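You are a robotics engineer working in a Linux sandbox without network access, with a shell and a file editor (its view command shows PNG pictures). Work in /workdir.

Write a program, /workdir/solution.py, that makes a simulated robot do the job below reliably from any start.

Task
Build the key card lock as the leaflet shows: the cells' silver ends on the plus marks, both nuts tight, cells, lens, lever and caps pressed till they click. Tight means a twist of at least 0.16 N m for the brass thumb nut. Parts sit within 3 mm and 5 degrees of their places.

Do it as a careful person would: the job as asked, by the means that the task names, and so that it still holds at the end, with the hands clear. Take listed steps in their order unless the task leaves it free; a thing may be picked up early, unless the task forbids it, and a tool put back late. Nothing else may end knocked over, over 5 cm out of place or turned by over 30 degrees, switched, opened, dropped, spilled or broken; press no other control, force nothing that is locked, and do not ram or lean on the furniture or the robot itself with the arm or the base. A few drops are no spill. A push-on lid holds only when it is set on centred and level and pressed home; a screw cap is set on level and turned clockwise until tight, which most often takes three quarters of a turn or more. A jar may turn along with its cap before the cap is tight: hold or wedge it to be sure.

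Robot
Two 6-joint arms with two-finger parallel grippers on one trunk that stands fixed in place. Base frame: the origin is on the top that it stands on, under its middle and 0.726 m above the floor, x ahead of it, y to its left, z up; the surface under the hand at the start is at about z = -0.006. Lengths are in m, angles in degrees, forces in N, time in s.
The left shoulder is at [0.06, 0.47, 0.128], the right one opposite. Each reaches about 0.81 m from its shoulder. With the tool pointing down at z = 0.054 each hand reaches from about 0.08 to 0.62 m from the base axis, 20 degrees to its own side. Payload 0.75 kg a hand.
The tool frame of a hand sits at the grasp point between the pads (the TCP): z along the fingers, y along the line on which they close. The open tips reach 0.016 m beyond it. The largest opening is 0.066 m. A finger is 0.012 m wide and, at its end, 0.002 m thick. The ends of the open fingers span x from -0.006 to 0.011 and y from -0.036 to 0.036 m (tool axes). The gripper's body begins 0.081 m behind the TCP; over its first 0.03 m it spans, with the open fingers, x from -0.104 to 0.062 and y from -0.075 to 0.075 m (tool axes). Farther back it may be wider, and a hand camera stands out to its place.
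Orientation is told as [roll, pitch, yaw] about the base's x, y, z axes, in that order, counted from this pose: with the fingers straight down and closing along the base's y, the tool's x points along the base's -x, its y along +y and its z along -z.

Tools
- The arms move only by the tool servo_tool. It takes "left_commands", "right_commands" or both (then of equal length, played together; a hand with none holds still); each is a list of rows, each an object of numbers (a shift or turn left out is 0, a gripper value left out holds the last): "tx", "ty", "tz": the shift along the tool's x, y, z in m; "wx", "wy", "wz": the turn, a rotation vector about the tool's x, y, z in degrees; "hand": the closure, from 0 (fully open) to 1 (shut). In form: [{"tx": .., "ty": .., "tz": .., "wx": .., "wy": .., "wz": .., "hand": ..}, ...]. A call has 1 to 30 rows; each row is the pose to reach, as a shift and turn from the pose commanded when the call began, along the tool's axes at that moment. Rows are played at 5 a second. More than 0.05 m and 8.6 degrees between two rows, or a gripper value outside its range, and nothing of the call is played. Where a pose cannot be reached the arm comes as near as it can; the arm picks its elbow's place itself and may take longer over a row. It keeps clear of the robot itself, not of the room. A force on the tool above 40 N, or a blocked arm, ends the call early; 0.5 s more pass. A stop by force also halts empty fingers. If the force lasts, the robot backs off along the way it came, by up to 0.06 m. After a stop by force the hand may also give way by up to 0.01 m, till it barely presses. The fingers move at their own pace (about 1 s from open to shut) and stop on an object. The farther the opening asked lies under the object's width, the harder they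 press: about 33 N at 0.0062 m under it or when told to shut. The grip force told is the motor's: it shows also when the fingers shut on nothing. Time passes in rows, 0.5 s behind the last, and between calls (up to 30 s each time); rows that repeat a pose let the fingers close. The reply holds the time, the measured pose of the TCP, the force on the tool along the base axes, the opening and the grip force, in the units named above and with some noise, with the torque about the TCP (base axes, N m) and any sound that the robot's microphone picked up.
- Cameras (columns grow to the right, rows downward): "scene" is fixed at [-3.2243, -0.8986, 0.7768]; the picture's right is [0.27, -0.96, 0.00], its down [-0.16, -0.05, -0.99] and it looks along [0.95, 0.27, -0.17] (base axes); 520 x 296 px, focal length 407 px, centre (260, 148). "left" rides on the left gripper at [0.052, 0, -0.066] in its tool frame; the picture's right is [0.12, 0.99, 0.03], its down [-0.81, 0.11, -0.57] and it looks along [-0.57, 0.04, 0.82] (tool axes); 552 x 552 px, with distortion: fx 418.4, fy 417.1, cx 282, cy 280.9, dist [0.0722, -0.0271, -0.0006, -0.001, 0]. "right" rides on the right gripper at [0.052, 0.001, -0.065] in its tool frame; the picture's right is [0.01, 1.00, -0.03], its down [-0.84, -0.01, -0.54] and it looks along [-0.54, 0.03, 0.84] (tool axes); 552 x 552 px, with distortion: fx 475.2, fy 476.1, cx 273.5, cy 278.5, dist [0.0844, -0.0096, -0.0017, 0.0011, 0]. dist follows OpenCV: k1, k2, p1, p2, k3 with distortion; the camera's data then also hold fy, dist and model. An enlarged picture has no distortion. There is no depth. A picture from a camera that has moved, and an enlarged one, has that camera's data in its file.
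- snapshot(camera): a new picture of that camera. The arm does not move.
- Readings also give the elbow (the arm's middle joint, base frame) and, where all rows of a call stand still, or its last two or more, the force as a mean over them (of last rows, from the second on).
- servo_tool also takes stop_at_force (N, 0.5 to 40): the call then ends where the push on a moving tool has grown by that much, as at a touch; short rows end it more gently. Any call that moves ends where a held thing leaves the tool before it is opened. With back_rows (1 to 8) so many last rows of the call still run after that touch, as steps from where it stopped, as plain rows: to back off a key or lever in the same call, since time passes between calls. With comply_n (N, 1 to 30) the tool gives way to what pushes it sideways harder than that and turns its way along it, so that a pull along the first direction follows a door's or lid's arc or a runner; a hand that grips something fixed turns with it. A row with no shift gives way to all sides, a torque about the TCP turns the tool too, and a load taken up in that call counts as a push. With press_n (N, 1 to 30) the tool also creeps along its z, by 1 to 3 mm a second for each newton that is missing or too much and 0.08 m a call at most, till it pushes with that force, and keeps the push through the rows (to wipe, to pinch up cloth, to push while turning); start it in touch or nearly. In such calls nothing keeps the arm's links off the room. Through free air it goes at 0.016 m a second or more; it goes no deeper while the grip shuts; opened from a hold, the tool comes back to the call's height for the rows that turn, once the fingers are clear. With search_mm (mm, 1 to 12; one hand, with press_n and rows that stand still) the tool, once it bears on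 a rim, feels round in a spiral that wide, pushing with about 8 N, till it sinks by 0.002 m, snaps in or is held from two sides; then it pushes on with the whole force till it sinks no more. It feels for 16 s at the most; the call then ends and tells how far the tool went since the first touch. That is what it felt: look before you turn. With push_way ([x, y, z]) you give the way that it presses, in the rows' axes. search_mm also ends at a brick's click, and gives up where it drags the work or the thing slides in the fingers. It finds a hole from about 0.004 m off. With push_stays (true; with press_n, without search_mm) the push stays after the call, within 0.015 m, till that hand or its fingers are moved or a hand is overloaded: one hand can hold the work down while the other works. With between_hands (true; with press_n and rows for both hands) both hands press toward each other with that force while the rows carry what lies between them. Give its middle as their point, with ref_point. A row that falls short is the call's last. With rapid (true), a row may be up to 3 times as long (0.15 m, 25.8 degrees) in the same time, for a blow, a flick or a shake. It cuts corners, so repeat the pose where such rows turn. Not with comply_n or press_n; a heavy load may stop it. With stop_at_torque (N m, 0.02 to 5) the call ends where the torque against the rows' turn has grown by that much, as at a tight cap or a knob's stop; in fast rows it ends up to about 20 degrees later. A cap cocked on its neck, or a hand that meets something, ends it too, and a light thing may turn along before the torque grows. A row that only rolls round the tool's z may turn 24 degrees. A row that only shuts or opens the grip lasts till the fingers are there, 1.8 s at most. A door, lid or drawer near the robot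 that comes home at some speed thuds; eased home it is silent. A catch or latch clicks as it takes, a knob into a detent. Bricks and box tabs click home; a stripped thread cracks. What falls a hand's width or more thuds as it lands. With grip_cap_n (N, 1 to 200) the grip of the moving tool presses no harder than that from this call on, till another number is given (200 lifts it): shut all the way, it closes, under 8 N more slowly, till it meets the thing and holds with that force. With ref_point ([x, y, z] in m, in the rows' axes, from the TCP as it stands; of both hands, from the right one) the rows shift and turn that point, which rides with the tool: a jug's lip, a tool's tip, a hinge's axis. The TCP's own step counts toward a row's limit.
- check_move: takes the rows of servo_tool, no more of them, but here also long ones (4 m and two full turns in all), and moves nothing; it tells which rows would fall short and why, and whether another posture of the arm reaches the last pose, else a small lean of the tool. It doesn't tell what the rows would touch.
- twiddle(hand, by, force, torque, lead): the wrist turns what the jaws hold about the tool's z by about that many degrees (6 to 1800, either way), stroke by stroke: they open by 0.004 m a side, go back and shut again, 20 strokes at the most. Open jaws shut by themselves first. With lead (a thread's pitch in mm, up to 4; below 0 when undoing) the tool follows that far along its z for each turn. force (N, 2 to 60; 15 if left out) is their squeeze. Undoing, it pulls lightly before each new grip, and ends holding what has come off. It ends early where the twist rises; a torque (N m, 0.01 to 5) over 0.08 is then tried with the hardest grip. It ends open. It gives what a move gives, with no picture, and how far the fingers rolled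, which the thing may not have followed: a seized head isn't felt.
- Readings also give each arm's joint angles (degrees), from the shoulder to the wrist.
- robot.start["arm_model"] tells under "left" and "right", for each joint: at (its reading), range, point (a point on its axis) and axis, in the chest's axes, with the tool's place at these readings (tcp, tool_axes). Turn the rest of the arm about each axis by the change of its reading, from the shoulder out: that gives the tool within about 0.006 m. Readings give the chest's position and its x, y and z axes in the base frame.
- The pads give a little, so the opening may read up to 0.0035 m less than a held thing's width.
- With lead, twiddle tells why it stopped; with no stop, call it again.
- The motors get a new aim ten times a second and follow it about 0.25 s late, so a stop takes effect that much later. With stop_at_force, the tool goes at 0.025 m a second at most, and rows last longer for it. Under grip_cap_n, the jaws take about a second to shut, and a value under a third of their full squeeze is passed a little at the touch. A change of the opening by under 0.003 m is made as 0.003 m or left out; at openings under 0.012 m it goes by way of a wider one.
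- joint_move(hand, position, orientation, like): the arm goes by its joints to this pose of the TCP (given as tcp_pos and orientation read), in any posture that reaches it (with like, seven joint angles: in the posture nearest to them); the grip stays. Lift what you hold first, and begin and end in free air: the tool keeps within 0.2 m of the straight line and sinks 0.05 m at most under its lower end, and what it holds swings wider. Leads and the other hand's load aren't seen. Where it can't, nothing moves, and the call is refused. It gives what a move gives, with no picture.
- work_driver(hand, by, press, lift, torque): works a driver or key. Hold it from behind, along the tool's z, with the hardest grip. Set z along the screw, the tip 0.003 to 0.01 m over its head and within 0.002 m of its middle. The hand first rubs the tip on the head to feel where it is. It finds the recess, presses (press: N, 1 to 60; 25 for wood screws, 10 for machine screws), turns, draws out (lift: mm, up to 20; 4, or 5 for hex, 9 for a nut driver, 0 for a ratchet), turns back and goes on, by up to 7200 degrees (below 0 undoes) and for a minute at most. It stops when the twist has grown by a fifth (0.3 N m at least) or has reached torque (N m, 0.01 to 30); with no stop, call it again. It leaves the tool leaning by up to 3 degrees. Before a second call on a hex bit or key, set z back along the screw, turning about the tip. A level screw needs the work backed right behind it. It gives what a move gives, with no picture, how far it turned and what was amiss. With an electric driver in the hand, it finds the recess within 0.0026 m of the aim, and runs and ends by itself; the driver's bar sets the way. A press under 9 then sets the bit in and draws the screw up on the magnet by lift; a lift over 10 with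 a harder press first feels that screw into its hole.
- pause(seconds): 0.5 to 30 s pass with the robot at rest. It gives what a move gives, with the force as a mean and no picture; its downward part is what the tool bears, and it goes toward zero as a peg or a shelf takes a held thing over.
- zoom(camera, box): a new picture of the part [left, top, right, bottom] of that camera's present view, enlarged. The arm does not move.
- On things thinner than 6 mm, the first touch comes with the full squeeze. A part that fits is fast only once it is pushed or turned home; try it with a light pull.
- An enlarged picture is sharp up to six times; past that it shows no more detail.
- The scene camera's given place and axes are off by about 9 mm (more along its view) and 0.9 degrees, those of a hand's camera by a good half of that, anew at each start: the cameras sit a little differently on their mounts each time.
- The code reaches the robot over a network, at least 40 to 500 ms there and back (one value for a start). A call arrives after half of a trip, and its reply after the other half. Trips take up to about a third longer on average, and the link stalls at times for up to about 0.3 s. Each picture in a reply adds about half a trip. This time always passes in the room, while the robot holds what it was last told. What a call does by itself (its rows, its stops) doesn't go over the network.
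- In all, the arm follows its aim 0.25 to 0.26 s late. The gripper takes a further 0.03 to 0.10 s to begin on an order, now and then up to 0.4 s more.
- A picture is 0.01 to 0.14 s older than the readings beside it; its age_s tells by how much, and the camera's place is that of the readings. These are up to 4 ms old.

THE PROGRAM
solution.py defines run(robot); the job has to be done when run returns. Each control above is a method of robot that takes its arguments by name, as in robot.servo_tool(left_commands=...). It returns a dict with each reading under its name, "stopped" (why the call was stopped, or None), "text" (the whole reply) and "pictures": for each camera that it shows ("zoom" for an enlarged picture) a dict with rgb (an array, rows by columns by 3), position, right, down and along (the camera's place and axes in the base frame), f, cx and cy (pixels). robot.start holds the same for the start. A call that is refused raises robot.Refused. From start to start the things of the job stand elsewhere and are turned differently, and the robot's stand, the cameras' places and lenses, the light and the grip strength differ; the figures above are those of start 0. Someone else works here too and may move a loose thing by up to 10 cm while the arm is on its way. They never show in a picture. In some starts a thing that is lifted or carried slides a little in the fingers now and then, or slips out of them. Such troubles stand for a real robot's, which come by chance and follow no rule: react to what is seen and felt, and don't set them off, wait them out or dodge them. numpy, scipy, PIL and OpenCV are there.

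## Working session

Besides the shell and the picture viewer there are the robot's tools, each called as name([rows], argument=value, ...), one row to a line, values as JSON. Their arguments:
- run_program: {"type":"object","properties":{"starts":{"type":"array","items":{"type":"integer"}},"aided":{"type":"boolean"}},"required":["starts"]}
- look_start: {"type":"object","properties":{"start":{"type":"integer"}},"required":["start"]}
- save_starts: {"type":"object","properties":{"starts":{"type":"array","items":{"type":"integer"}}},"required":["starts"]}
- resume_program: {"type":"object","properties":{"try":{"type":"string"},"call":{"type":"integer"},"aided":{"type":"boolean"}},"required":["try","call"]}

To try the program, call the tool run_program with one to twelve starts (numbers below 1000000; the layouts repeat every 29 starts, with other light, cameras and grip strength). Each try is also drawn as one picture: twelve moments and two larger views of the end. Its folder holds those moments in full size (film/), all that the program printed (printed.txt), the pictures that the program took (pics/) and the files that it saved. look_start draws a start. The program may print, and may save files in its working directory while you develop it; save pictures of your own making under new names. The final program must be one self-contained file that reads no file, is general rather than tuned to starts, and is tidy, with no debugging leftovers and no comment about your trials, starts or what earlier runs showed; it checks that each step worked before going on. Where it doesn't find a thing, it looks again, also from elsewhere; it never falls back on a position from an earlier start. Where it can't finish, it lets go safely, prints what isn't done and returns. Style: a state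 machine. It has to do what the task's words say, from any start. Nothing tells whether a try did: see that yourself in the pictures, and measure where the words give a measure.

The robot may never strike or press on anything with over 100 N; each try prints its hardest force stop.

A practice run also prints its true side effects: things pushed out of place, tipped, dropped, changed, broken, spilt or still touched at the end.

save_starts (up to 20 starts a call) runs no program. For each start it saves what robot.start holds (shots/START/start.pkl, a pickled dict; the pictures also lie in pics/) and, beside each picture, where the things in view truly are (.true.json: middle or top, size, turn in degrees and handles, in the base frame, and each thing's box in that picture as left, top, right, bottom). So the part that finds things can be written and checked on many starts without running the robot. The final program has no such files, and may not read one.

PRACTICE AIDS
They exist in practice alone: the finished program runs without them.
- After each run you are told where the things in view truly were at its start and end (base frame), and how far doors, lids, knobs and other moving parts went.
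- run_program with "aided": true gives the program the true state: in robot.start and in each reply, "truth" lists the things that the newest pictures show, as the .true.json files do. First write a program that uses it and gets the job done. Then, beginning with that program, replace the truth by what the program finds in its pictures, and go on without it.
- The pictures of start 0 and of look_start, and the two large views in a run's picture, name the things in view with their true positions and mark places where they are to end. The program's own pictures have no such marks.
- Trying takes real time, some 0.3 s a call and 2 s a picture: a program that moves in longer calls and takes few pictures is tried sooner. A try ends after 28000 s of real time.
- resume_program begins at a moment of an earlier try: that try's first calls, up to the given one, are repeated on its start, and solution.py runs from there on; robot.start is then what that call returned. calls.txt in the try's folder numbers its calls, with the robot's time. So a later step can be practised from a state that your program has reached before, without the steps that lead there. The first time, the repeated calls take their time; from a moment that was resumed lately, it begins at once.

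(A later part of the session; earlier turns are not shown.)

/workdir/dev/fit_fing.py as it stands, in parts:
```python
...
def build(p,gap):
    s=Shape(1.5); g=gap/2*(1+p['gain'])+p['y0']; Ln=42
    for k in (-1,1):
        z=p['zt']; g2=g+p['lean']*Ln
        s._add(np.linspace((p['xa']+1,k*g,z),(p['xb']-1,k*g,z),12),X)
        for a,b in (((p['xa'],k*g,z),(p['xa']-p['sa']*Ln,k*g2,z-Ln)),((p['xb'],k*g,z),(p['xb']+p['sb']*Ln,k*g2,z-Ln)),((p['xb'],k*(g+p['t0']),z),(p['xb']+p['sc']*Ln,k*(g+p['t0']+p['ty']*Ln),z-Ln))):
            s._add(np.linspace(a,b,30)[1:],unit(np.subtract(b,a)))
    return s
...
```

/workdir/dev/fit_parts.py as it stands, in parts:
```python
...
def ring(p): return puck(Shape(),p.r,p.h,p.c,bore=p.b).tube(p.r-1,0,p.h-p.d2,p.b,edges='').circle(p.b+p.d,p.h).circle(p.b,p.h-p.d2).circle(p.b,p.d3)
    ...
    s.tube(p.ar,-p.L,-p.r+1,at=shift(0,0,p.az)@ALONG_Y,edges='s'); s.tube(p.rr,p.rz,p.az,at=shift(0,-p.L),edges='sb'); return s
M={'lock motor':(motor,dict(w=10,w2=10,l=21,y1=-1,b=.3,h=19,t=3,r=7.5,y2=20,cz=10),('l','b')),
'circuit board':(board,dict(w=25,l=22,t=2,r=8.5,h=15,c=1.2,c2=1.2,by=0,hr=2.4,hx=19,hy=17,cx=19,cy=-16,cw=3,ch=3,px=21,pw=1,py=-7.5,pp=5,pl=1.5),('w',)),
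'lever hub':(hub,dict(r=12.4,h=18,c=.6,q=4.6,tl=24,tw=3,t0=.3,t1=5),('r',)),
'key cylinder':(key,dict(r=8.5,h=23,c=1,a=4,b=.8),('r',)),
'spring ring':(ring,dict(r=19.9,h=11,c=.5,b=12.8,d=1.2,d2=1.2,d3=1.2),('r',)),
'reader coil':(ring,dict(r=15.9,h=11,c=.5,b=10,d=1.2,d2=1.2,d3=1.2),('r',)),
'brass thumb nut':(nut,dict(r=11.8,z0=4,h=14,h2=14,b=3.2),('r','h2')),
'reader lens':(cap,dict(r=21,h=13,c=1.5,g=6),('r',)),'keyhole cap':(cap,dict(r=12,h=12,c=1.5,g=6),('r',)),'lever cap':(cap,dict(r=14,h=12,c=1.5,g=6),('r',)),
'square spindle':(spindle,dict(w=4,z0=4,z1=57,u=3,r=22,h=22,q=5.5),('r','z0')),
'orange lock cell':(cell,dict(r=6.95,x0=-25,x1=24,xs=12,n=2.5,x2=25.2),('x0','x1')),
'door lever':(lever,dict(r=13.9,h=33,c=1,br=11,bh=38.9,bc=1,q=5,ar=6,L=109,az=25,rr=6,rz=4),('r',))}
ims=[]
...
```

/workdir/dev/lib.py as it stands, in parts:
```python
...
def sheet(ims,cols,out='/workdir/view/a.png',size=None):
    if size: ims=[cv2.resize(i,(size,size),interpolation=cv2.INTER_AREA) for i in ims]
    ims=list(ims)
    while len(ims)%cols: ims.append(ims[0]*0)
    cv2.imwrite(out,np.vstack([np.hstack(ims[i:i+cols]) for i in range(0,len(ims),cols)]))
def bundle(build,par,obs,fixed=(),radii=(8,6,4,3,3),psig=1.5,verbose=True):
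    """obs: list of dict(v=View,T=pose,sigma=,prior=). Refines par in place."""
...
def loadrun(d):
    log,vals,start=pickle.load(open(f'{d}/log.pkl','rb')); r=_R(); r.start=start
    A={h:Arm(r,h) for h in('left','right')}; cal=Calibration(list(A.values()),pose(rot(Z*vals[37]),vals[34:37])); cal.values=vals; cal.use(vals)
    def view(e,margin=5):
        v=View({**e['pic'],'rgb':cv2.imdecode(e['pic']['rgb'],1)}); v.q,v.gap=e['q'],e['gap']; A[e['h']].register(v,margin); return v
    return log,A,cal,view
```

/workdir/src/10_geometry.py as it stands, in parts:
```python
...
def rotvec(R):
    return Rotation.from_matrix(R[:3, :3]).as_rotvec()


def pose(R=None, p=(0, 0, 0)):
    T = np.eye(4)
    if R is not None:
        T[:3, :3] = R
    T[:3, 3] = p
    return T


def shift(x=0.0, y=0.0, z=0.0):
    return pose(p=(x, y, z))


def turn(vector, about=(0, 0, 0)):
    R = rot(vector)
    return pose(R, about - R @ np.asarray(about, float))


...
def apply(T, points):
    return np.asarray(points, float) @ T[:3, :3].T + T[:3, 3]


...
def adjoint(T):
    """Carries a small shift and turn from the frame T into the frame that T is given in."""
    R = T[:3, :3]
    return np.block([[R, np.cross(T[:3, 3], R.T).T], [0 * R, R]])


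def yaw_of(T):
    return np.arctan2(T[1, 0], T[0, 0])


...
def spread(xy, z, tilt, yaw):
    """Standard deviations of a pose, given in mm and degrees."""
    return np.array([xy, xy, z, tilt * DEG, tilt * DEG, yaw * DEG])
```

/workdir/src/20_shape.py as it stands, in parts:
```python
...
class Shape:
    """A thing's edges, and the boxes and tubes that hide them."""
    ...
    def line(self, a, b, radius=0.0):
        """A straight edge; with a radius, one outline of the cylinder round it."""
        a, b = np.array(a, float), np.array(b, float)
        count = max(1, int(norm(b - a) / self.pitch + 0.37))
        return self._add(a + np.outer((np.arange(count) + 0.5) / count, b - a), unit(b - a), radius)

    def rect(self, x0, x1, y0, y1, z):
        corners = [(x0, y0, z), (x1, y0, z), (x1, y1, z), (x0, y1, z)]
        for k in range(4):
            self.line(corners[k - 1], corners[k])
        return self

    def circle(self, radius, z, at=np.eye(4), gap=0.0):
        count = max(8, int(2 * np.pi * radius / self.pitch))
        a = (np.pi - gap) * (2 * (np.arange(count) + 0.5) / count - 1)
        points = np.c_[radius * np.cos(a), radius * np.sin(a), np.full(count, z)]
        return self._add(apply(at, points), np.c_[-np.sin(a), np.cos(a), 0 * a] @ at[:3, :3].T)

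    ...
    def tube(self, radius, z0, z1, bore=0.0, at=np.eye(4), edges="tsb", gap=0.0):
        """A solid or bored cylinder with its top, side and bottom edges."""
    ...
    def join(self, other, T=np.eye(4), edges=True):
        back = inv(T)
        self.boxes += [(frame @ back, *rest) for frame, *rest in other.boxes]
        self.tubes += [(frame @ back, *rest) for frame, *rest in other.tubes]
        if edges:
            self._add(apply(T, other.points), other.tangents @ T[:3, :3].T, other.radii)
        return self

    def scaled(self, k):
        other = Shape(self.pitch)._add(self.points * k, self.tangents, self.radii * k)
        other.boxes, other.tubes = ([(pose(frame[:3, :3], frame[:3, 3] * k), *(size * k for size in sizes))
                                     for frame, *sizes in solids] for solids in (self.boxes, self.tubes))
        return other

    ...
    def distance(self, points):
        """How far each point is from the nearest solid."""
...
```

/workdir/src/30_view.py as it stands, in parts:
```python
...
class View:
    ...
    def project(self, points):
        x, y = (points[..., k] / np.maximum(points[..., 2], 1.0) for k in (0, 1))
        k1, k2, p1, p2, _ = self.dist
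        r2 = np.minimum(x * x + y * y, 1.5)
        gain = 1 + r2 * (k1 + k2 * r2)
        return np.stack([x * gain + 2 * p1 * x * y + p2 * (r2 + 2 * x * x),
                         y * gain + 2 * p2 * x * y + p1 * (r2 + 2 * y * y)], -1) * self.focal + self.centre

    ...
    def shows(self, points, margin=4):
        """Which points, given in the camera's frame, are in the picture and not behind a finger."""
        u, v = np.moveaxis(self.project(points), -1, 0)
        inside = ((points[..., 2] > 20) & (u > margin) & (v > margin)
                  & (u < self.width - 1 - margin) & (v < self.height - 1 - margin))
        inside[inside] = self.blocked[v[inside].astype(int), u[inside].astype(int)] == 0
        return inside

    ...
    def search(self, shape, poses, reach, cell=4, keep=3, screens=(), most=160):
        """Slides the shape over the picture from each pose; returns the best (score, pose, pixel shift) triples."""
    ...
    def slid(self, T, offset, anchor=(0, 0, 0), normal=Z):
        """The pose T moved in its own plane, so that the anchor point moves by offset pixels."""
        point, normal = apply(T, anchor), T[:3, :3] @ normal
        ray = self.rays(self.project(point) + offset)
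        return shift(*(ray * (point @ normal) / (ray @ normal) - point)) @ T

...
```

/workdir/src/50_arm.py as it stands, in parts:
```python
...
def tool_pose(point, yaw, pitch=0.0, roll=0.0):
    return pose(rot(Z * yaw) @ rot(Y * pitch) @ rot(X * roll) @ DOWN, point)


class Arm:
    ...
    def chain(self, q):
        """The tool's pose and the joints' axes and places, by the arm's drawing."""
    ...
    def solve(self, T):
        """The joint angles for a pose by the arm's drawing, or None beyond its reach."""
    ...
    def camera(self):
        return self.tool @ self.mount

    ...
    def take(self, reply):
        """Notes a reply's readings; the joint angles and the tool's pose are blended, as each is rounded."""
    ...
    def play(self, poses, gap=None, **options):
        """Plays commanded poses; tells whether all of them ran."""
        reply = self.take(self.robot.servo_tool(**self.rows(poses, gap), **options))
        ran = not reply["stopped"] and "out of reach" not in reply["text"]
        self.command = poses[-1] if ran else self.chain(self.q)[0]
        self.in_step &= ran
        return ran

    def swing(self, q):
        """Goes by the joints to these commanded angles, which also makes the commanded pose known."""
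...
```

View /workdir/view/a.png

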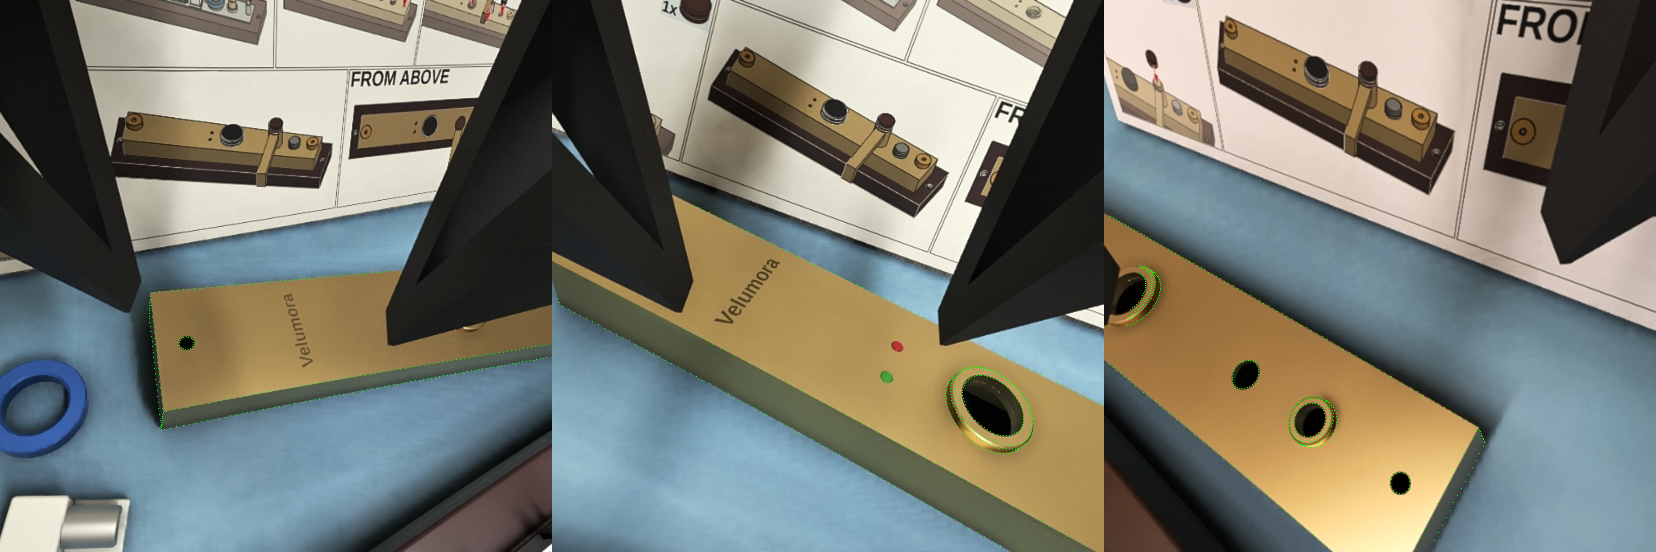

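```bash
cd /workdir/dev; python - <<'E'
from lib import *
ims=[];maps=[]
for d in sorted(glob.glob('/workdir/runs/013*')):
    if not os.path.exists(d+'/log.pkl'): continue
    log,A,cal,view=loadrun(d); T={t['name']:t for e in log for t in e['truth']}
    t=T.get('card lock leaflet')
    if t: print(d[-7:],t['size'],apply(inv(cal.lock),np.array(t['centre'])*1e3).round(),round(t['yaw']-yaw_of(cal.lock)/DEG),[T[n]['size'] for n in T if 'carton' in n])
    gx,gy=np.meshgrid(np.arange(850,-200,-3.5),np.arange(850,-850,-3.5),indexing='ij'); P=np.dstack([gx,gy,0*gx+cal.lock[2,3]+TABLE_Z*cal.scale]); best=np.zeros(gx.shape)+9; im=np.zeros(gx.shape+(3,),'u1')
    if len(maps)>=6: continue
    for e in log:
        if e['tag'] not in('survey','leaflet'): continue
        v=view(e); p=apply(inv(v.camera),P); ok=v.shows(p); c=cv2.remap(v.rgb,v.project(p).astype('f4'),None,1); d=P-v.camera[:3,3]; q=norm(d[...,:2],axis=2)/abs(d[...,2]); m=ok&(q<best); im[m]=c[m]; best[m]=q[m]
    for x in range(-100,801,100): im[np.argmin(abs(gx[:,0]-x)),::6]=255,0,0
    for y in range(-800,801,100): im[::6,np.argmin(abs(gy[0]-y))]=255,0,0
    maps.append(im[...,::-1])
sheet(maps,3)
E
```

```text
_start0 [0.406, 0.186, 0.257] [-55. 315.  95.] -4 [[0.114, 0.23, 0.058], [0.107, 0.225, 0.057]]
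start15 [0.407, 0.187, 0.257] [-26. 323.  93.] 4 [[0.11, 0.23, 0.056], [0.115, 0.236, 0.063]]
start23 [0.434, 0.199, 0.274] [ 57. 294. 103.] 3 [[0.119, 0.237, 0.063], [0.102, 0.24, 0.063]]
start34 [0.393, 0.18, 0.248] [-12. 316.  89.] 1 [[0.118, 0.243, 0.06], [0.103, 0.227, 0.058]]
start35 [0.412, 0.189, 0.26] [-36. 319.  92.] -1 [[0.111, 0.255, 0.064], [0.11, 0.233, 0.065]]
```

View /workdir/view/a.png

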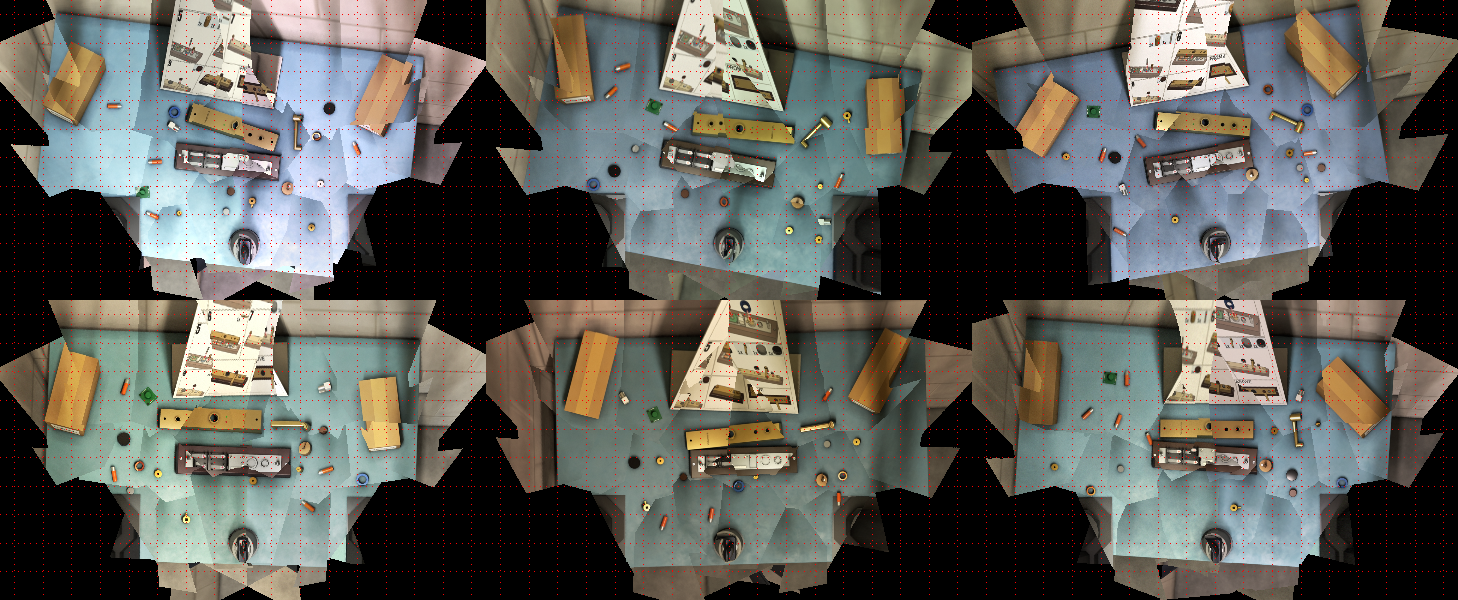

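```bash
cd /workdir/dev; cat > fit_leaf.py <<'E'
from lib import *
from types import SimpleNamespace as NS
def leaf(p): return Shape(5).join(Shape(5).rect(-203,203,0,p.h,0),shift(0,0,p.z)@turn(X*p.a*DEG))
par=dict(h=272,a=70,z=1); build=lambda p:leaf(NS(**p)); S=build(par); obs=[]
for d in sorted(glob.glob('/workdir/runs/013*')):
    if not os.path.exists(d+'/log.pkl'): continue
    log,A,cal,view=loadrun(d)
    for e in log:
        if e['tag']!='leaflet': continue
        v=view(e); fs=[]
        for k in (.97,1.03,1.09):
            Sk=S.scaled(k); c=v.search(Sk,[inv(v.camera)@cal.lock@pose(rot(Z*y*DEG),(0,225,TABLE_Z*cal.scale)) for y in range(-18,19,3)],110,8,3)
            fs+=[(v.fit(Sk,v.slid(T,o),spread(30,3,1.5,5),24),k) for _,T,o in c]
        f,k=max(fs,key=lambda f:f[0].score); print('%.2f'%f.score,k,end='| '); T=f.T.copy(); T[:3,3]/=k
        W=v.camera@T; P=inv(v.camera)@pose(rot(Z*yaw_of(W)),W[:3,3]); v._responses.clear()
        obs.append(dict(v=v,T=T,prior=P,sigma=spread(30,30,.2,5)))
bundle(build,par,obs,('z',),radii=(16,10,8,6,4,3),psig=10)
ims=[]
gx,gy=np.meshgrid(np.arange(-210,210,1.),np.arange(280,-10,-1.)); P=apply(shift(0,0,1)@turn(X*par['a']*DEG),np.dstack([gx,gy,0*gx]))
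for a,b in zip(obs[::2],obs[1::2]):
    o=max((a,b),key=lambda o:o['v'].shows(apply(o['T'],P)).mean()+o['score']); ims.append(cv2.remap(o['v'].rgb[...,::-1],o['v'].project(apply(o['T'],P)).astype('f4'),None,1))
sheet(ims,4)
E
python fit_leaf.py
```

```text
0.71 1.09| 0.91 1.09| 0.53 1.03| 0.99 1.09| 0.70 1.03| 0.63 1.09| 0.87 1.09| 0.73 1.03| 0.42 0.97| 0.99 1.09| 0.70 1.03| 0.61 0.97| 0.63 1.09| 0.66 1.09| 0.68 1.09| 0.91 1.03| 0.63 1.03| 0.97 1.09| 0.88 1.03| 0.73 0.97| 0.89 1.09| 0.96 0.97| score 0.767 h=261.83?, a=60.36?, z=1.00
```

View /workdir/view/a.png

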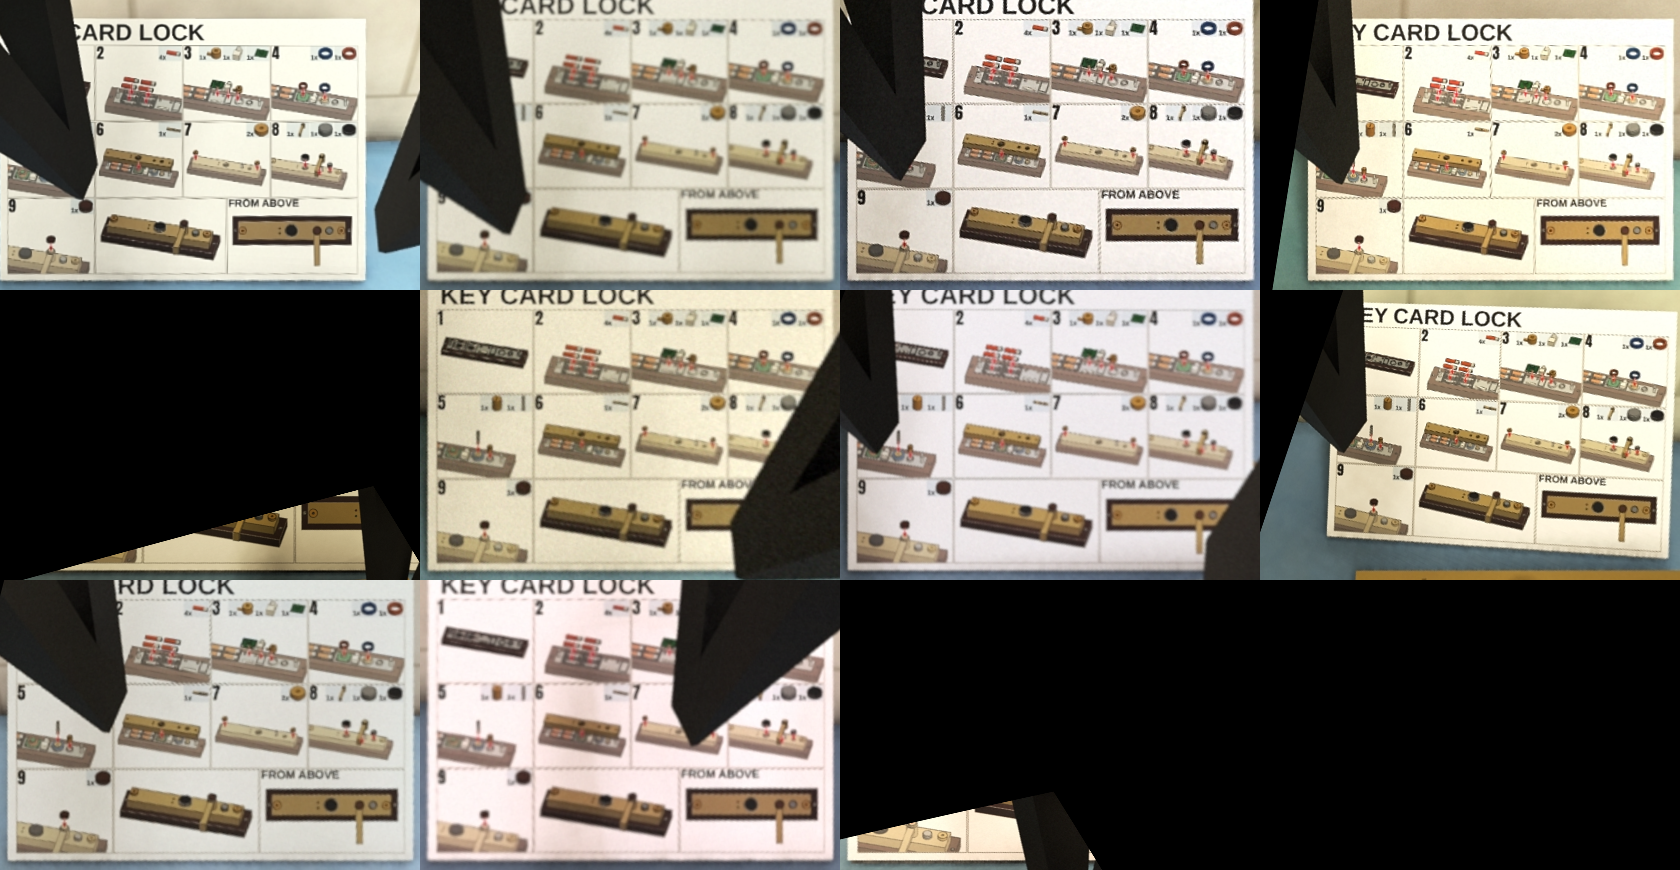

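```bash
cd /workdir; cat > src/45_parts.py <<'E'
def puck(radius, top, chamfer, base=0.4):
    return Shape().tube(radius, base, top - chamfer).tube(radius - chamfer, base, top, edges="t")


def ring_shape(radius, bore, top):
    s = Shape().tube(radius, 0.4, top, bore + 1).tube(radius - 1, 1, 10, bore, edges="")
    return s.circle(bore + 1, 11).circle(bore, 10).circle(bore, 1)


def cell_shape():
    s = Shape().tube(6.95, -25.1, 23.9, at=ALONG_X).circle(6.95, 11, ALONG_X)
    return s.tube(2.4, 23.9, 25.2, at=ALONG_X, edges="ts")


def hub_shape():
    return Shape().tube(12.4, 0.5, 17.8).rect(-4.3, 4.3, -4.3, 4.3, 18).box(-24.1, -12.1, -2.6, 2.6, 0.2, 5.4)


def motor_shape():
    s = Shape().box(-9.85, 9.85, -20.9, -1.4, 0.3, 18.8).box(-10, 10, -1.4, 20.9, 0.3, 4.9)
    return s.tube(7, -1.4, 18.8, at=shift(z=11.6) @ ALONG_Y)


def board_shape():
    s = puck(10, 15, 1.5, 1.6).box(-25, 25, -22, 22, 0, 1.6, "tb")
    for k in (-1, 1):
        s.circle(2.45, 1.6, shift(19 * k, 17)).rect(17 * k, 23 * k, -20, -14, 2.1)
        for y in (-8, -3, 2, 7):
            s.rect(19.9 * k, 22.1 * k, y - 1.6, y + 1.6, 1.7)
    return s


def spindle_shape():
    return Shape().box(-4, 4, -4, 4, 1, 53).box(-3, 3, -3, 3, 0, 54, "t")


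def cover_shape():
    s = Shape(3.0).box(-176.5, 176.5, -30, 30, 0, 29.5)
    s.pitch = 1.2
    for k in (-1, 1):
        s.circle(3.4, 29.5, shift(k * STUD_X)).circle(2.4, 29.5, shift(-36, 8 * k))
    for x, radius, bore in ((BOARD_X, 16, 11.7), (KEY_X, 9.1, 6.3)):
        s.join(puck(radius, 34.4, 1, 29.5).circle(bore, 34.4), shift(x))
    return s.circle(6.2, 29.5, shift(HUB_X))


def lever_shape():
    s = Shape(2.0).tube(13.9, 0.5, 33.4).tube(10, 33.6, 38.4).rect(-4.8, 4.8, -4.8, 4.8, 0)
    return s.tube(6, -109, -13, at=shift(z=25.2) @ ALONG_Y, edges="s").tube(5.3, 2, 28, at=shift(y=-109), edges="sb")


def leaflet_shape():
    """The leaning leaflet with its panels' borders; its frame lies on the middle of its foot."""
    face = Shape(6.0).box(-203, 203, 0, 296, -4, 0, "t")
    for y in (8, 92, 176, 260):
        face.line((-194, y, 0), (194, y, 0))
    for x, y0, y1 in ((-97, 8, 260), (0, 92, 260), (97, 92, 260), (49, 8, 92)):
        face.line((x, y0, 0), (x, y1, 0))
    for y, depth in ((110, 160), (200, 90), (260, 40)):
        face.box(-203, 203, 0, y, -depth, -4, "")
    return Shape().join(face, turn(X * 60 * DEG))


def stand_shape():
    """The robot's own feet and camera pole, from the table up."""
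    s = Shape().tube(52, 0, 75, edges="").tube(26, 0, 700, at=turn(-Y * 7 * DEG), edges="")
    for y in (-470, 470):
        s.box(-155, 165, y - 104, y + 104, 0, 16, "").tube(78, 0, 100, at=shift(60, y), edges="")
    return s


E
cat > dev/colours.py <<'E'
from lib import *
K={'orange lock cell':(cell_shape(),[shift(z=7)]),'lever hub':(hub_shape(),0),'lock motor':(motor_shape(),0),'circuit board':(board_shape(),0),'spring ring':(ring_shape(19.9,12.85,10.9),0),
'reader coil':(ring_shape(15.9,10.35,10.4),0),'key cylinder':(Shape().tube(8.5,.5,22.7).rect(-.8,.8,-4,4,23),0),'wooden spindle holder':(Shape().tube(22,0,22).tube(4.6,22,58,edges='ts'),0),
'brass thumb nut':(Shape().tube(11.8,5,14).tube(7,0,5,edges='').circle(3.15,14),0),'door lever':(lever_shape(),[np.eye(4)]+[shift(z=13.9)@turn(X*4*DEG)@turn(Y*k*90*DEG)@shift(z=-18) for k in(-1,1)]),
'keyhole cap':(puck(12,12,1.5).circle(12,5.5),0),'reader lens':(puck(21,13,1.5).circle(21,6),0),'lever cap':(puck(14,12,1.5).circle(14,6),0)}
names=list(K); rows=[]
def inner(S):
    g=np.mgrid[tuple(slice(a,b,2.) for a,b in zip(S.points.min(0)-7.2,S.points.max(0)+7))].reshape(3,-1).T; g=g[S.distance(g)<-1.5]; return g[np.linspace(0,len(g)-1,150).astype(int)]
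IN={n:inner(K[n][0]) for n in K}
for d in sorted(glob.glob('/workdir/runs/013*'))[int(sys.argv[1])::2]:
    if not os.path.exists(d+'/log.pkl'): continue
    log,A,cal,view=loadrun(d); k=cal.scale; z0=cal.lock[2,3]+TABLE_Z*k; SS={n:K[n][0].scaled(k) for n in K}
    TT={(t['name'],*t['centre']):t for e in log for t in e['truth'] if t['name'] in K}
    for e in log:
        if e['tag']!='survey': continue
        v=view(e); Ci=inv(v.camera)
        for t in TT.values():
            c=np.array(t['centre'])*1e3; r=max(t['size'][:2])*500
            if t['name']=='door lever': c=c+rot(Z*t['yaw']*DEG)@(0,50,0); r=30
            if not v.shows(apply(Ci,c+r*np.array([X,Y,-X,-Y]))).all() or norm(c-v.camera[:3,3])>480: continue
            res=[]
            for n in names:
                S=SS[n]; yaws=range(0,360,8 if n=='door lever' else 15) if n in names[:4]+['door lever'] else [0]
                Ts=[Ci@pose(rot(Z*y*DEG),(*c[:2],z0))@pose(R[:3,:3],R[:3,3]*k) for y in yaws for R in K[n][1] or [np.eye(4)]]
                cs=v.search(S,Ts,20,4,3 if len(Ts)>1 else 2)
                if not cs: res.append([0]*9); continue
                fs=[]
                for _,T,o in cs:
                    W=v.camera@T; ad=adjoint(pose(W[:3,:3].T)); fs.append(v.fit(S,v.slid(T,o,normal=W[2,:3]),ad@np.diag(spread(5,1.5,.5,10)**2)@ad.T,4))
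                f=max(fs,key=lambda f:f.score)
                px=v.project(apply(f.T,IN[n]*k)).astype('f4'); col=cv2.remap(v.log,px[None],None,1)[0]
                a=np.linspace(0,6.28,60); W=v.camera@f.T; ring=apply(Ci,W[:3,3]+np.c_[np.cos(a),np.sin(a),0*a]*np.tile([40,55,70],20)[:,None]); ring=ring[v.shows(ring)]
                bg=cv2.remap(v.log,v.project(ring).astype('f4')[None],None,1)[0]; bl=bg[:,2]-bg[:,0]; bg=bg[bl>=np.median(bl)]
                F=lambda c:np.median(np.c_[c[:,0]-c[:,1],c[:,2]-c[:,1],c.mean(1)],0)
                res.append([f.score,f.count,cs[0][0],*F(col),*F(bg)])
            rows.append((d[-7:],e['h'],names.index(t['name']),np.array(res)))
    print(d,time.process_time(),flush=True)
pickle.dump((names,rows),open(f'/tmp/col{sys.argv[1]}.pkl','wb'))
E
cd dev; (python colours.py 0 & python colours.py 1; wait) | tail -2; python - <<'E'
from lib import *
names,rows=pickle.load(open('/tmp/col0.pkl','rb')); rows+=pickle.load(open('/tmp/col1.pkl','rb'))[1]
for i,n in enumerate(names):
    R=np.array([r[3] for r in rows if r[2]==i]); own=R[:,i]; top=R[:,:,0].argmax(1)
    print(f'{n:22s}{len(R):3d} sc',np.percentile(own[:,0],[5,50]),'top %.2f'%(top==i).mean(),'abs',np.median(own[:,3:6],0),own[:,3:6].std(0),'rel',np.median(own[:,3:6]-own[:,6:],0),(own[:,3:6]-own[:,6:]).std(0))
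E
```

```text
/workdir/runs/013_start34 44.509774612
/workdir/runs/013_start4 54.800000338
orange lock cell       96 sc [0.39 0.52] top 0.96 abs [ 0.61 -0.5   4.84] [0.14 0.18 0.2 ] rel [ 0.73 -0.51 -0.23] [0.15 0.16 0.16]
lever hub              30 sc [0.59 0.7 ] top 0.80 abs [ 0.25 -0.66  4.83] [0.1  0.18 0.32] rel [ 0.38 -0.71 -0.28] [0.12 0.18 0.28]
lock motor             26 sc [0.52 0.6 ] top 1.00 abs [ 0.01 -0.07  5.48] [0.04 0.06 0.13] rel [ 0.16 -0.13  0.4 ] [0.05 0.04 0.13]
circuit board          26 sc [0.59 0.67] top 0.96 abs [-0.58 -0.5   4.48] [0.15 0.13 0.24] rel [-0.46 -0.55 -0.57] [0.13 0.11 0.2 ]
spring ring            27 sc [0.64 0.72] top 0.93 abs [-0.29  0.38  4.73] [0.06 0.07 0.18] rel [-0.16  0.32 -0.3 ] [0.05 0.05 0.12]
reader coil            28 sc [0.63 0.74] top 1.00 abs [ 0.6  -0.44  4.57] [0.18 0.14 0.37] rel [ 0.69 -0.44 -0.58] [0.21 0.15 0.31]
key cylinder           35 sc [0.47 0.61] top 0.97 abs [ 0.21 -0.61  4.83] [0.11 0.21 0.38] rel [ 0.31 -0.65 -0.23] [0.11 0.21 0.37]
wooden spindle holder  17 sc [0.61 0.68] top 1.00 abs [ 0.26 -0.33  5.09] [0.06 0.07 0.11] rel [ 0.36 -0.39 -0.17] [0.04 0.04 0.12]
brass thumb nut        62 sc [0.69 0.79] top 1.00 abs [ 0.28 -0.73  4.93] [0.11 0.19 0.3 ] rel [ 0.4  -0.73 -0.22] [0.12 0.18 0.25]
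door lever             22 sc [0.07 0.16] top 0.41 abs [-0.06  0.04  4.99] [0.1  0.2  0.25] rel [ 0.01 -0.   -0.11] [0.12 0.16 0.19]
keyhole cap            25 sc [0.52 0.56] top 0.36 abs [ 0.04 -0.08  5.23] [0.03 0.05 0.17] rel [ 0.16 -0.11  0.09] [0.03 0.03 0.11]
reader lens            30 sc [0.57 0.65] top 1.00 abs [ 0.07 -0.07  3.96] [0.02 0.05 0.16] rel [ 0.18 -0.12 -1.2 ] [0.03 0.03 0.18]
lever cap              21 sc [0.55 0.69] top 0.95 abs [ 0.32 -0.2   4.52] [0.06 0.09 0.24] rel [ 0.47 -0.24 -0.56] [0.06 0.04 0.12]
```

```bash
cd /workdir; cat > dev/an_k.py <<'E'
exec(open('/workdir/dev/lib.py').read())
class R: pass
for s in (15,23):
    r=R(); r.start=pickle.load(open(f'shots/{s}/start.pkl','rb'))
    log,B,mount,name=pickle.load(open(f'runs/011_start{s}/log.pkl','rb')); a=Arm(r,name); E=[];Tq=[]
    for l in log:
        T,ax,pt=a.chain(l['q']); J=np.c_[np.cross(ax,T[:3,3]-pt)/1e3,ax]; Tq.append(J@np.r_[l['r'][name+'_ft_force'],l['r'][name+'_ft_torque']]); E.append((l['q']-l['qs'][-1])/DEG)
    E=np.array(E);Tq=np.array(Tq)
    for j in range(6):
        c=np.polyfit(Tq[:,j],E[:,j],1); c2=np.polyfit(E[:,j],Tq[:,j],1); print(s,j,'deg/Nm',c,'%.2f'%(1/c2[0]),'corr %.2f'%np.corrcoef(E[:,j],Tq[:,j])[0,1],'range',E[:,j].min().round(2),E[:,j].max().round(2))
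print(log[-1]['r'].keys())
E
python dev/an_k.py
```

```text
15 0 deg/Nm [0.09 0.07] 2.74 corr 0.19 range -0.29 0.34
15 1 deg/Nm [0.89 1.09] 2.44 corr 0.60 range 0.12 2.66
15 2 deg/Nm [0.29 0.16] 0.81 corr 0.60 range -0.88 0.96
15 3 deg/Nm [0.22 0.06] 8.62 corr 0.16 range -0.2 0.39
15 4 deg/Nm [-0.15  0.12] -2.17 corr -0.26 range -0.46 0.9
15 5 deg/Nm [0.79 0.09] 96.98 corr 0.09 range -0.35 0.46
23 0 deg/Nm [ 0.23 -0.02] 0.92 corr 0.50 range -0.35 0.4
23 1 deg/Nm [0.34 0.99] 1.93 corr 0.42 range -0.22 2.77
23 2 deg/Nm [0.18 0.18] 0.96 corr 0.44 range -0.84 0.98
23 3 deg/Nm [0.43 0.14] 2.97 corr 0.38 range -0.3 0.47
23 4 deg/Nm [0.04 0.16] 7.60 corr 0.07 range -0.43 0.89
23 5 deg/Nm [ 2.54 -0.08] 11.68 corr 0.47 range -0.75 0.32
dict_keys(['right_tcp_pos', 'right_orientation', 'right_ft_force', 'right_ft_torque', 'right_finger_gap', 'right_gripper_force', 'right_joint angles', 'right_elbow', "right joints allow a turn about the tool's z of"])
```

```bash
cd /workdir; cp solution.py dev/collect13.py; cat > solution.py <<'E'
exec(open('/workdir/dev/lib.py').read())
def run(robot):
    out=open('log.txt','w'); log=[]
    A=[Arm(robot,h) for h in('left','right')]
    for a in A: a.swing(a.solve(tool_pose((230,a.side*450,250),0)))
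    a=A[1]; T=tool_pose((135,30,70),0); a.swing(a.solve(shift(0,0,90)@T)); a.swing(a.solve(T))
    def P(tag):
        M,ax,pt=a.chain(a.q); J=np.c_[np.cross(ax,M[:3,3]-pt)/1e3,ax]; tau=J@np.r_[a.force,a.reply['right_ft_torque']]
        print(tag,M[:3,3],rotvec(M@inv(T))/DEG,'F',a.force,'e',(a.q-a.solve(a.command))/DEG,'tau',tau,file=out,flush=True)
    a.play([T,T],0); a.play([shift(0,0,-z)@T for z in (20,40,50,58,58,58)]); P('touch'); T1=a.command
    for z in (10,20,30): a.play([shift(0,0,-z)@T1]*5); P('down')
    qc=a.solve(a.command)
    for j,d in ((0,1),(0,-1),(2,1.2),(2,-1.2),(3,2),(3,-2),(4,2),(4,-2)):
        a.play([a.chain(qc+np.eye(6)[j]*d*DEG)[0]]*5); P(f'j{j}')
    a.play([T1,shift(0,0,30)@T1,shift(0,0,60)@T1]); a.play([shift(0,0,-z)@T for z in (20,40,50,58,58,58)]); P('touch')
    a.play([T1]*15,press_n=25,push_stays=True); P('press'); print(a.reply['text'][:700],file=out)
    a.take(robot.pause(seconds=1)); P('pause')
    a.play([T1]*3); P('hold')
    a.play([T1]*15,press_n=25); P('press2'); print(a.reply['text'][:300],file=out)
    a.play([T1]*3); P('hold')
    a.play([shift(0,0,30)@T1,shift(0,0,60)@T1]); P('up')
    a.swing(a.solve(tool_pose((200,-450,250),0,-50*DEG)))
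E
```

```text
(no output)
```

run_program(starts=[15,23])

```text
start 15: the program ran to its end; ended at 49 s after 26 calls; force stops 2, the hardest at 44 N; side effects: none; picture: runs/014_start15/film.png
truly, at the start (base frame, m): circuit board middle [0.514, 0.337, 0.006], turned -139.0 degrees; lock cover middle [0.424, 0.116, 0.016], turned 87.0 degrees; reader lens middle [0.359, 0.42, 0.005], turned 49.0 degrees; door lever middle [0.409, -0.168, 0.018], turned -180.0 degrees; card lock leaflet middle [0.607, 0.051, 0.127], turned -88.0 degrees; carton of spare cells middle [0.497, 0.589, 0.03], turned -104.0 degrees
truly, at the end (base frame, m): circuit board middle [0.514, 0.337, 0.006], turned -139.0 degrees; lock motor middle [0.546, -0.281, 0.008], turned 17.0 degrees; lock cover middle [0.424, 0.116, 0.016], turned 87.0 degrees; reader lens middle [0.359, 0.42, 0.005], turned 49.0 degrees; door lever middle [0.409, -0.168, 0.018], turned -180.0 degrees; carton of blank cards middle [0.446, -0.478, 0.026], turned -83.0 degrees; carton of spare cells middle [0.497, 0.589, 0.03], turned -104.0 degrees

start 23: the program ran to its end; ended at 53 s after 26 calls; force stops 2, the hardest at 49 N; side effects: none; picture: runs/014_start23/film.png
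truly, at the start (base frame, m): lock motor middle [0.514, -0.3, 0.007], turned -111.0 degrees; lock cover middle [0.394, 0.027, 0.015], turned -91.0 degrees; orange lock cell middle [0.579, 0.306, 0.005], turned -2.0 degrees; orange lock cell middle [0.37, 0.23, 0.005], turned 21.0 degrees; brass thumb nut middle [0.389, -0.208, 0.005], turned -26.0 degrees; door lever middle [0.392, -0.287, 0.009], turned -176.0 degrees; card lock leaflet middle [0.586, -0.039, 0.135], turned -91.0 degrees
truly, at the end (base frame, m): lock motor middle [0.514, -0.3, 0.007], turned -111.0 degrees; lock cover middle [0.394, 0.027, 0.015], turned -91.0 degrees; orange lock cell middle [0.579, 0.306, 0.005], turned -2.0 degrees; orange lock cell middle [0.37, 0.23, 0.005], turned 21.0 degrees; carton of blank cards middle [0.487, -0.479, 0.03], turned -46.0 degrees; carton of spare cells middle [0.552, 0.592, 0.03], turned -95.0 degrees
```

```bash
cd /workdir; cat runs/014_start15/log.txt; grep -v "^[A-Zc]" runs/014_start23/log.txt | head -12
```

```text
touch [135.99  29.16  13.08] [-0.34 -0.06  0.22] F [ 0.2 -0.1 15. ] e [-0.08  0.   -0.23 -0.12  0.56 -0.26] tau [-0.11 -7.37 -3.9  -0.05  0.23 -0.  ]
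down [135.99  29.04  13.12] [ 0.2  -0.15  0.22] F [-1.  -7.8 22.3] e [-0.08 -1.23 -0.06 -0.12  1.06 -0.26] tau [ -0.04 -10.03  -3.33  -0.1    1.88  -0.05]
down [136.34  28.53  13.32] [ 0.29 -0.34  0.22] F [0.5 1.4 1.2] e [ 0.  0.  0. -0. -0.  0.] tau [-0.16 -0.67 -0.7  -0.05 -0.19  0.02]
down [136.4   30.38  13.25] [ 1.02 -0.36  0.1 ] F [-0.1  1.1  6.3] e [ 0.  0.  0. -0. -0.  0.] tau [ 0.14 -3.3  -2.09  0.04 -0.23 -0.01]
j0 [136.22  29.94  13.32] [ 0.81 -0.77  0.44] F [ 3.6 -0.7  3.3] e [-0.82  0.01 -0.03 -0.48  0.17  0.03] tau [-1.85 -1.61 -0.83 -0.71  0.06 -0.  ]
j0 [143.72  28.49  13.3 ] [ 0.85 -0.41 -0.6 ] F [-0.4 -2.3 -1.5] e [ 0.17 -0.03  0.05 -0.08  0.15 -0.1 ] tau [ 0.01  0.91  1.04 -0.04  0.35 -0.  ]
j2 [142.65  28.    13.39] [ 0.69 -0.49 -0.41] F [4.8 7.8 6. ] e [-0.68 -0.07 -1.1  -0.18  0.28 -0.1 ] tau [-1.76 -3.98 -4.35 -0.67 -1.68  0.01]
j2 [139.19  37.02  20.86] [ 2.22 -0.56  0.  ] F [ 0.4 -3.1  0. ] e [-0.2  -0.07 -0.22 -0.    0.28 -0.1 ] tau [-0.42  0.24  0.86 -0.15  0.52 -0.03]
j3 [132.01  33.94  17.34] [ 1.7   1.3  -0.71] F [0.9 2.6 0.9] e [-0.13 -0.06 -0.71 -0.09  0.36 -0.09] tau [-0.24 -0.8  -1.15 -0.1  -0.59 -0.03]
j3 [143.37  32.08  17.42] [ 1.17 -1.95  0.68] F [0.7 1.3 0.4] e [-0.14 -0.07 -0.71  0.31  0.4  -0.06] tau [-0.23 -0.4  -0.59 -0.08 -0.32 -0.01]
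j4 [136.81  24.67  16.61] [-0.89 -0.12  0.05] F [-0.1  0.2  0.9] e [-0.12 -0.06 -0.6  -0.05  0.58 -0.06] tau [ 0.09 -0.41 -0.24  0.04  0.03 -0.03]
j4 [138.27  37.9   16.66] [ 2.86 -0.8   0.03] F [-0.3  1.2  0.5] e [-0.02 -0.04 -0.6  -0.17  0.75  0.11] tau [ 0.26 -0.25 -0.37  0.04 -0.1  -0.01]
touch [135.8   33.34  22.31] [ 0.81 -0.24  0.02] F [0.  0.4 1.5] e [ 0.01 -0.72 -0.81 -0.13  0.7   0.04] tau [ 0.06 -0.73 -0.47  0.02 -0.01 -0.03]
press [135.85  33.73  13.2 ] [ 1.3  -0.29  0.01] F [ -2.5 -13.5  24.7] e [ 0.01 -0.25  0.22 -0.11 -1.3   0.04] tau [  0.22 -10.68  -2.24   0.05   2.95   0.02]
clock: 36.6
left_tcp_pos: [0.2332, 0.4493, 0.2471]
left_orientation: [0.1, 0.8, 0.0]
left_ft_force: [1.3, -0.5, 0.6]
left_mean force: [0.73, -0.11, 0.83]
left_ft_torque: [0.04, 0.07, 0.01]
left_finger_gap: 0.066
left_gripper_force: 0.1
left_joint angles: [6.8, -34.4, 0.0, 117.2, 0.0, 98.1, 6.8]
left_elbow: [-0.0599, 0.4841, 0.4089]
right_tcp_pos: [0.1359, 0.0337, 0.0131]
right_orientation: [1.3, -0.3, 0.0]
right_ft_force: [-2.5, -13.5, 24.7]
right_mean force: [-1.44, -10.87, 21.48]
right_still pressing with: 25
right_ft_torque: [-0.33, 0.01, -0.02]
right_finger_gap: 0.0
right_gripper_force: 0.1
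right_joint angles: [81.5, 37.2, 0.0, 75.9, -0.1, 65.5, 81.5]
right_elbow: [0.0939, -0.2441, 0.331
pause [135.85  33.73  13.2 ] [ 1.3  -0.29  0.01] F [ -0.8 -12.1  24.8] e [ 0.01 -0.25  0.22 -0.11 -1.3   0.04] tau [ -0.51 -10.91  -2.78  -0.24   2.63  -0.  ]
hold [135.85  33.73  13.2 ] [ 1.3  -0.29  0.01] F [ -1.8 -11.9  24.7] e [ 0.01 -0.25  0.22 -0.11 -1.3   0.04] tau [ -0.03 -10.83  -2.73  -0.06   2.66   0.03]
press2 [135.85  33.73  13.2 ] [ 1.3  -0.29  0.01] F [ -1.5 -12.3  24.9] e [ 0.01 -0.25  0.22 -0.11 -1.3   0.04] tau [ -0.22 -10.84  -2.62  -0.11   2.78   0.04]
clock: 43.2
left_tcp_pos: [0.2332, 0.4493, 0.2471]
left_orientation: [0.1, 0.8, 0.0]
left_ft_force: [1.0, 0.1, 0.7]
left_mean force: [0.98, -0.09, 0.8]
left_ft_torque: [0.01, 0.06, 0.03]
left_finger_gap: 0.066
left_gripper_force: 0.1
left_joint angles: [6.8, -34.4, 0.0, 117.2, 0.0, 98.1, 6.8]
left_e
hold [135.85  33.73  13.2 ] [ 1.3  -0.29  0.01] F [ -2.3 -12.3  25.4] e [ 0.01 -0.25  0.22 -0.11 -1.3   0.04] tau [  0.19 -11.09  -2.74   0.08   2.79   0.04]
up [134.81  27.59  32.95] [-1.6   0.13  0.02] F [ 0.2 -0.7 -1.8] e [ 0.02  3.11  2.32 -0.11 -3.82  0.04] tau [-0.16  0.9   0.63 -0.06  0.05  0.01]
touch [134.83  28.39  17.62] [-0.26  0.14  0.15] F [-1.5 -5.7 18.6] e [-0.05 -0.57 -0.12  0.11  0.97 -0.24] tau [ 0.42 -8.46 -3.03  0.23  1.46 -0.1 ]
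down [134.79  28.38  17.51] [0.04 0.06 0.41] F [ -2.6 -14.4  30.6] e [-0.03 -1.62 -0.27  0.08  1.85 -0.47] tau [  0.36 -13.29  -3.35   0.26   3.43  -0.14]
down [134.74  27.91  17.71] [0.33 0.05 0.55] F [-0.1 -2.5  0.8] e [ 0.  0.  0. -0. -0.  0.] tau [-0.15 -0.23  0.46 -0.08  0.39  0.01]
down [135.04  32.27  17.47] [ 1.53 -0.41  1.03] F [1.2 2.7 3.6] e [ 0. -0.  0. -0. -0.  0.] tau [-0.42 -2.06 -1.83 -0.17 -0.5   0.02]
j0 [130.42  32.49  17.73] [ 1.42 -0.48  1.63] F [ 1.3 -2.   0. ] e [-0.45 -0.04  0.02 -0.1   0.12 -0.  ] tau [-0.8   0.1   0.47 -0.31  0.26  0.01]
j0 [130.8   32.38  17.81] [1.52 0.47 0.8 ] F [-5.5  0.8  5.8] e [ 1.13 -0.03 -0.02  0.95  0.19 -0.01] tau [ 2.78 -3.   -1.69  1.18 -0.08  0.04]
j2 [131.15  31.64  17.68] [1.77 0.12 0.86] F [-1.1 10.1  6.8] e [ 0.21 -0.35 -0.61  0.61 -0.41  0.13] tau [ 1.22 -4.47 -4.98  0.61 -1.94  0.05]
j2 [135.14  36.59  24.86] [ 2.47 -0.38  0.84] F [ 0.7 -1.1  0.4] e [-0.01 -0.37  0.37  0.19  0.28  0.1 ] tau [-0.43  0.01  0.3  -0.11  0.3  -0.01]
j3 [129.08  34.6   22.25] [2.19 1.33 0.32] F [0.4 1.8 0.2] e [-0.01 -0.36 -0.32 -0.02  0.29 -0.09] tau [-0.1  -0.31 -0.64 -0.02 -0.38  0.02]
j3 [140.98  32.3   22.08] [ 1.5  -2.12  1.85] F [0.4 0.  0.7] e [-0.   -0.35 -0.29  0.16  0.4  -0.1 ] tau [-0.25 -0.36 -0.21 -0.04 -0.01  0.05]
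j4 [134.14  27.72  21.95] [ 0.21 -0.14  1.07] F [-0.4  2.  -0.4] e [-0.   -0.35 -0.31  0.07  0.   -0.07] tau [ 0.34 -0.1  -0.58  0.12 -0.48  0.01]
j4 [135.96  39.65  22.03] [ 3.69 -0.67  1.07] F [-0.3  2.5  0.6] e [-0.01 -0.36 -0.21  0.09  0.4  -0.09] tau [ 0.33 -0.46 -0.83  0.13 -0.39  0.01]
```

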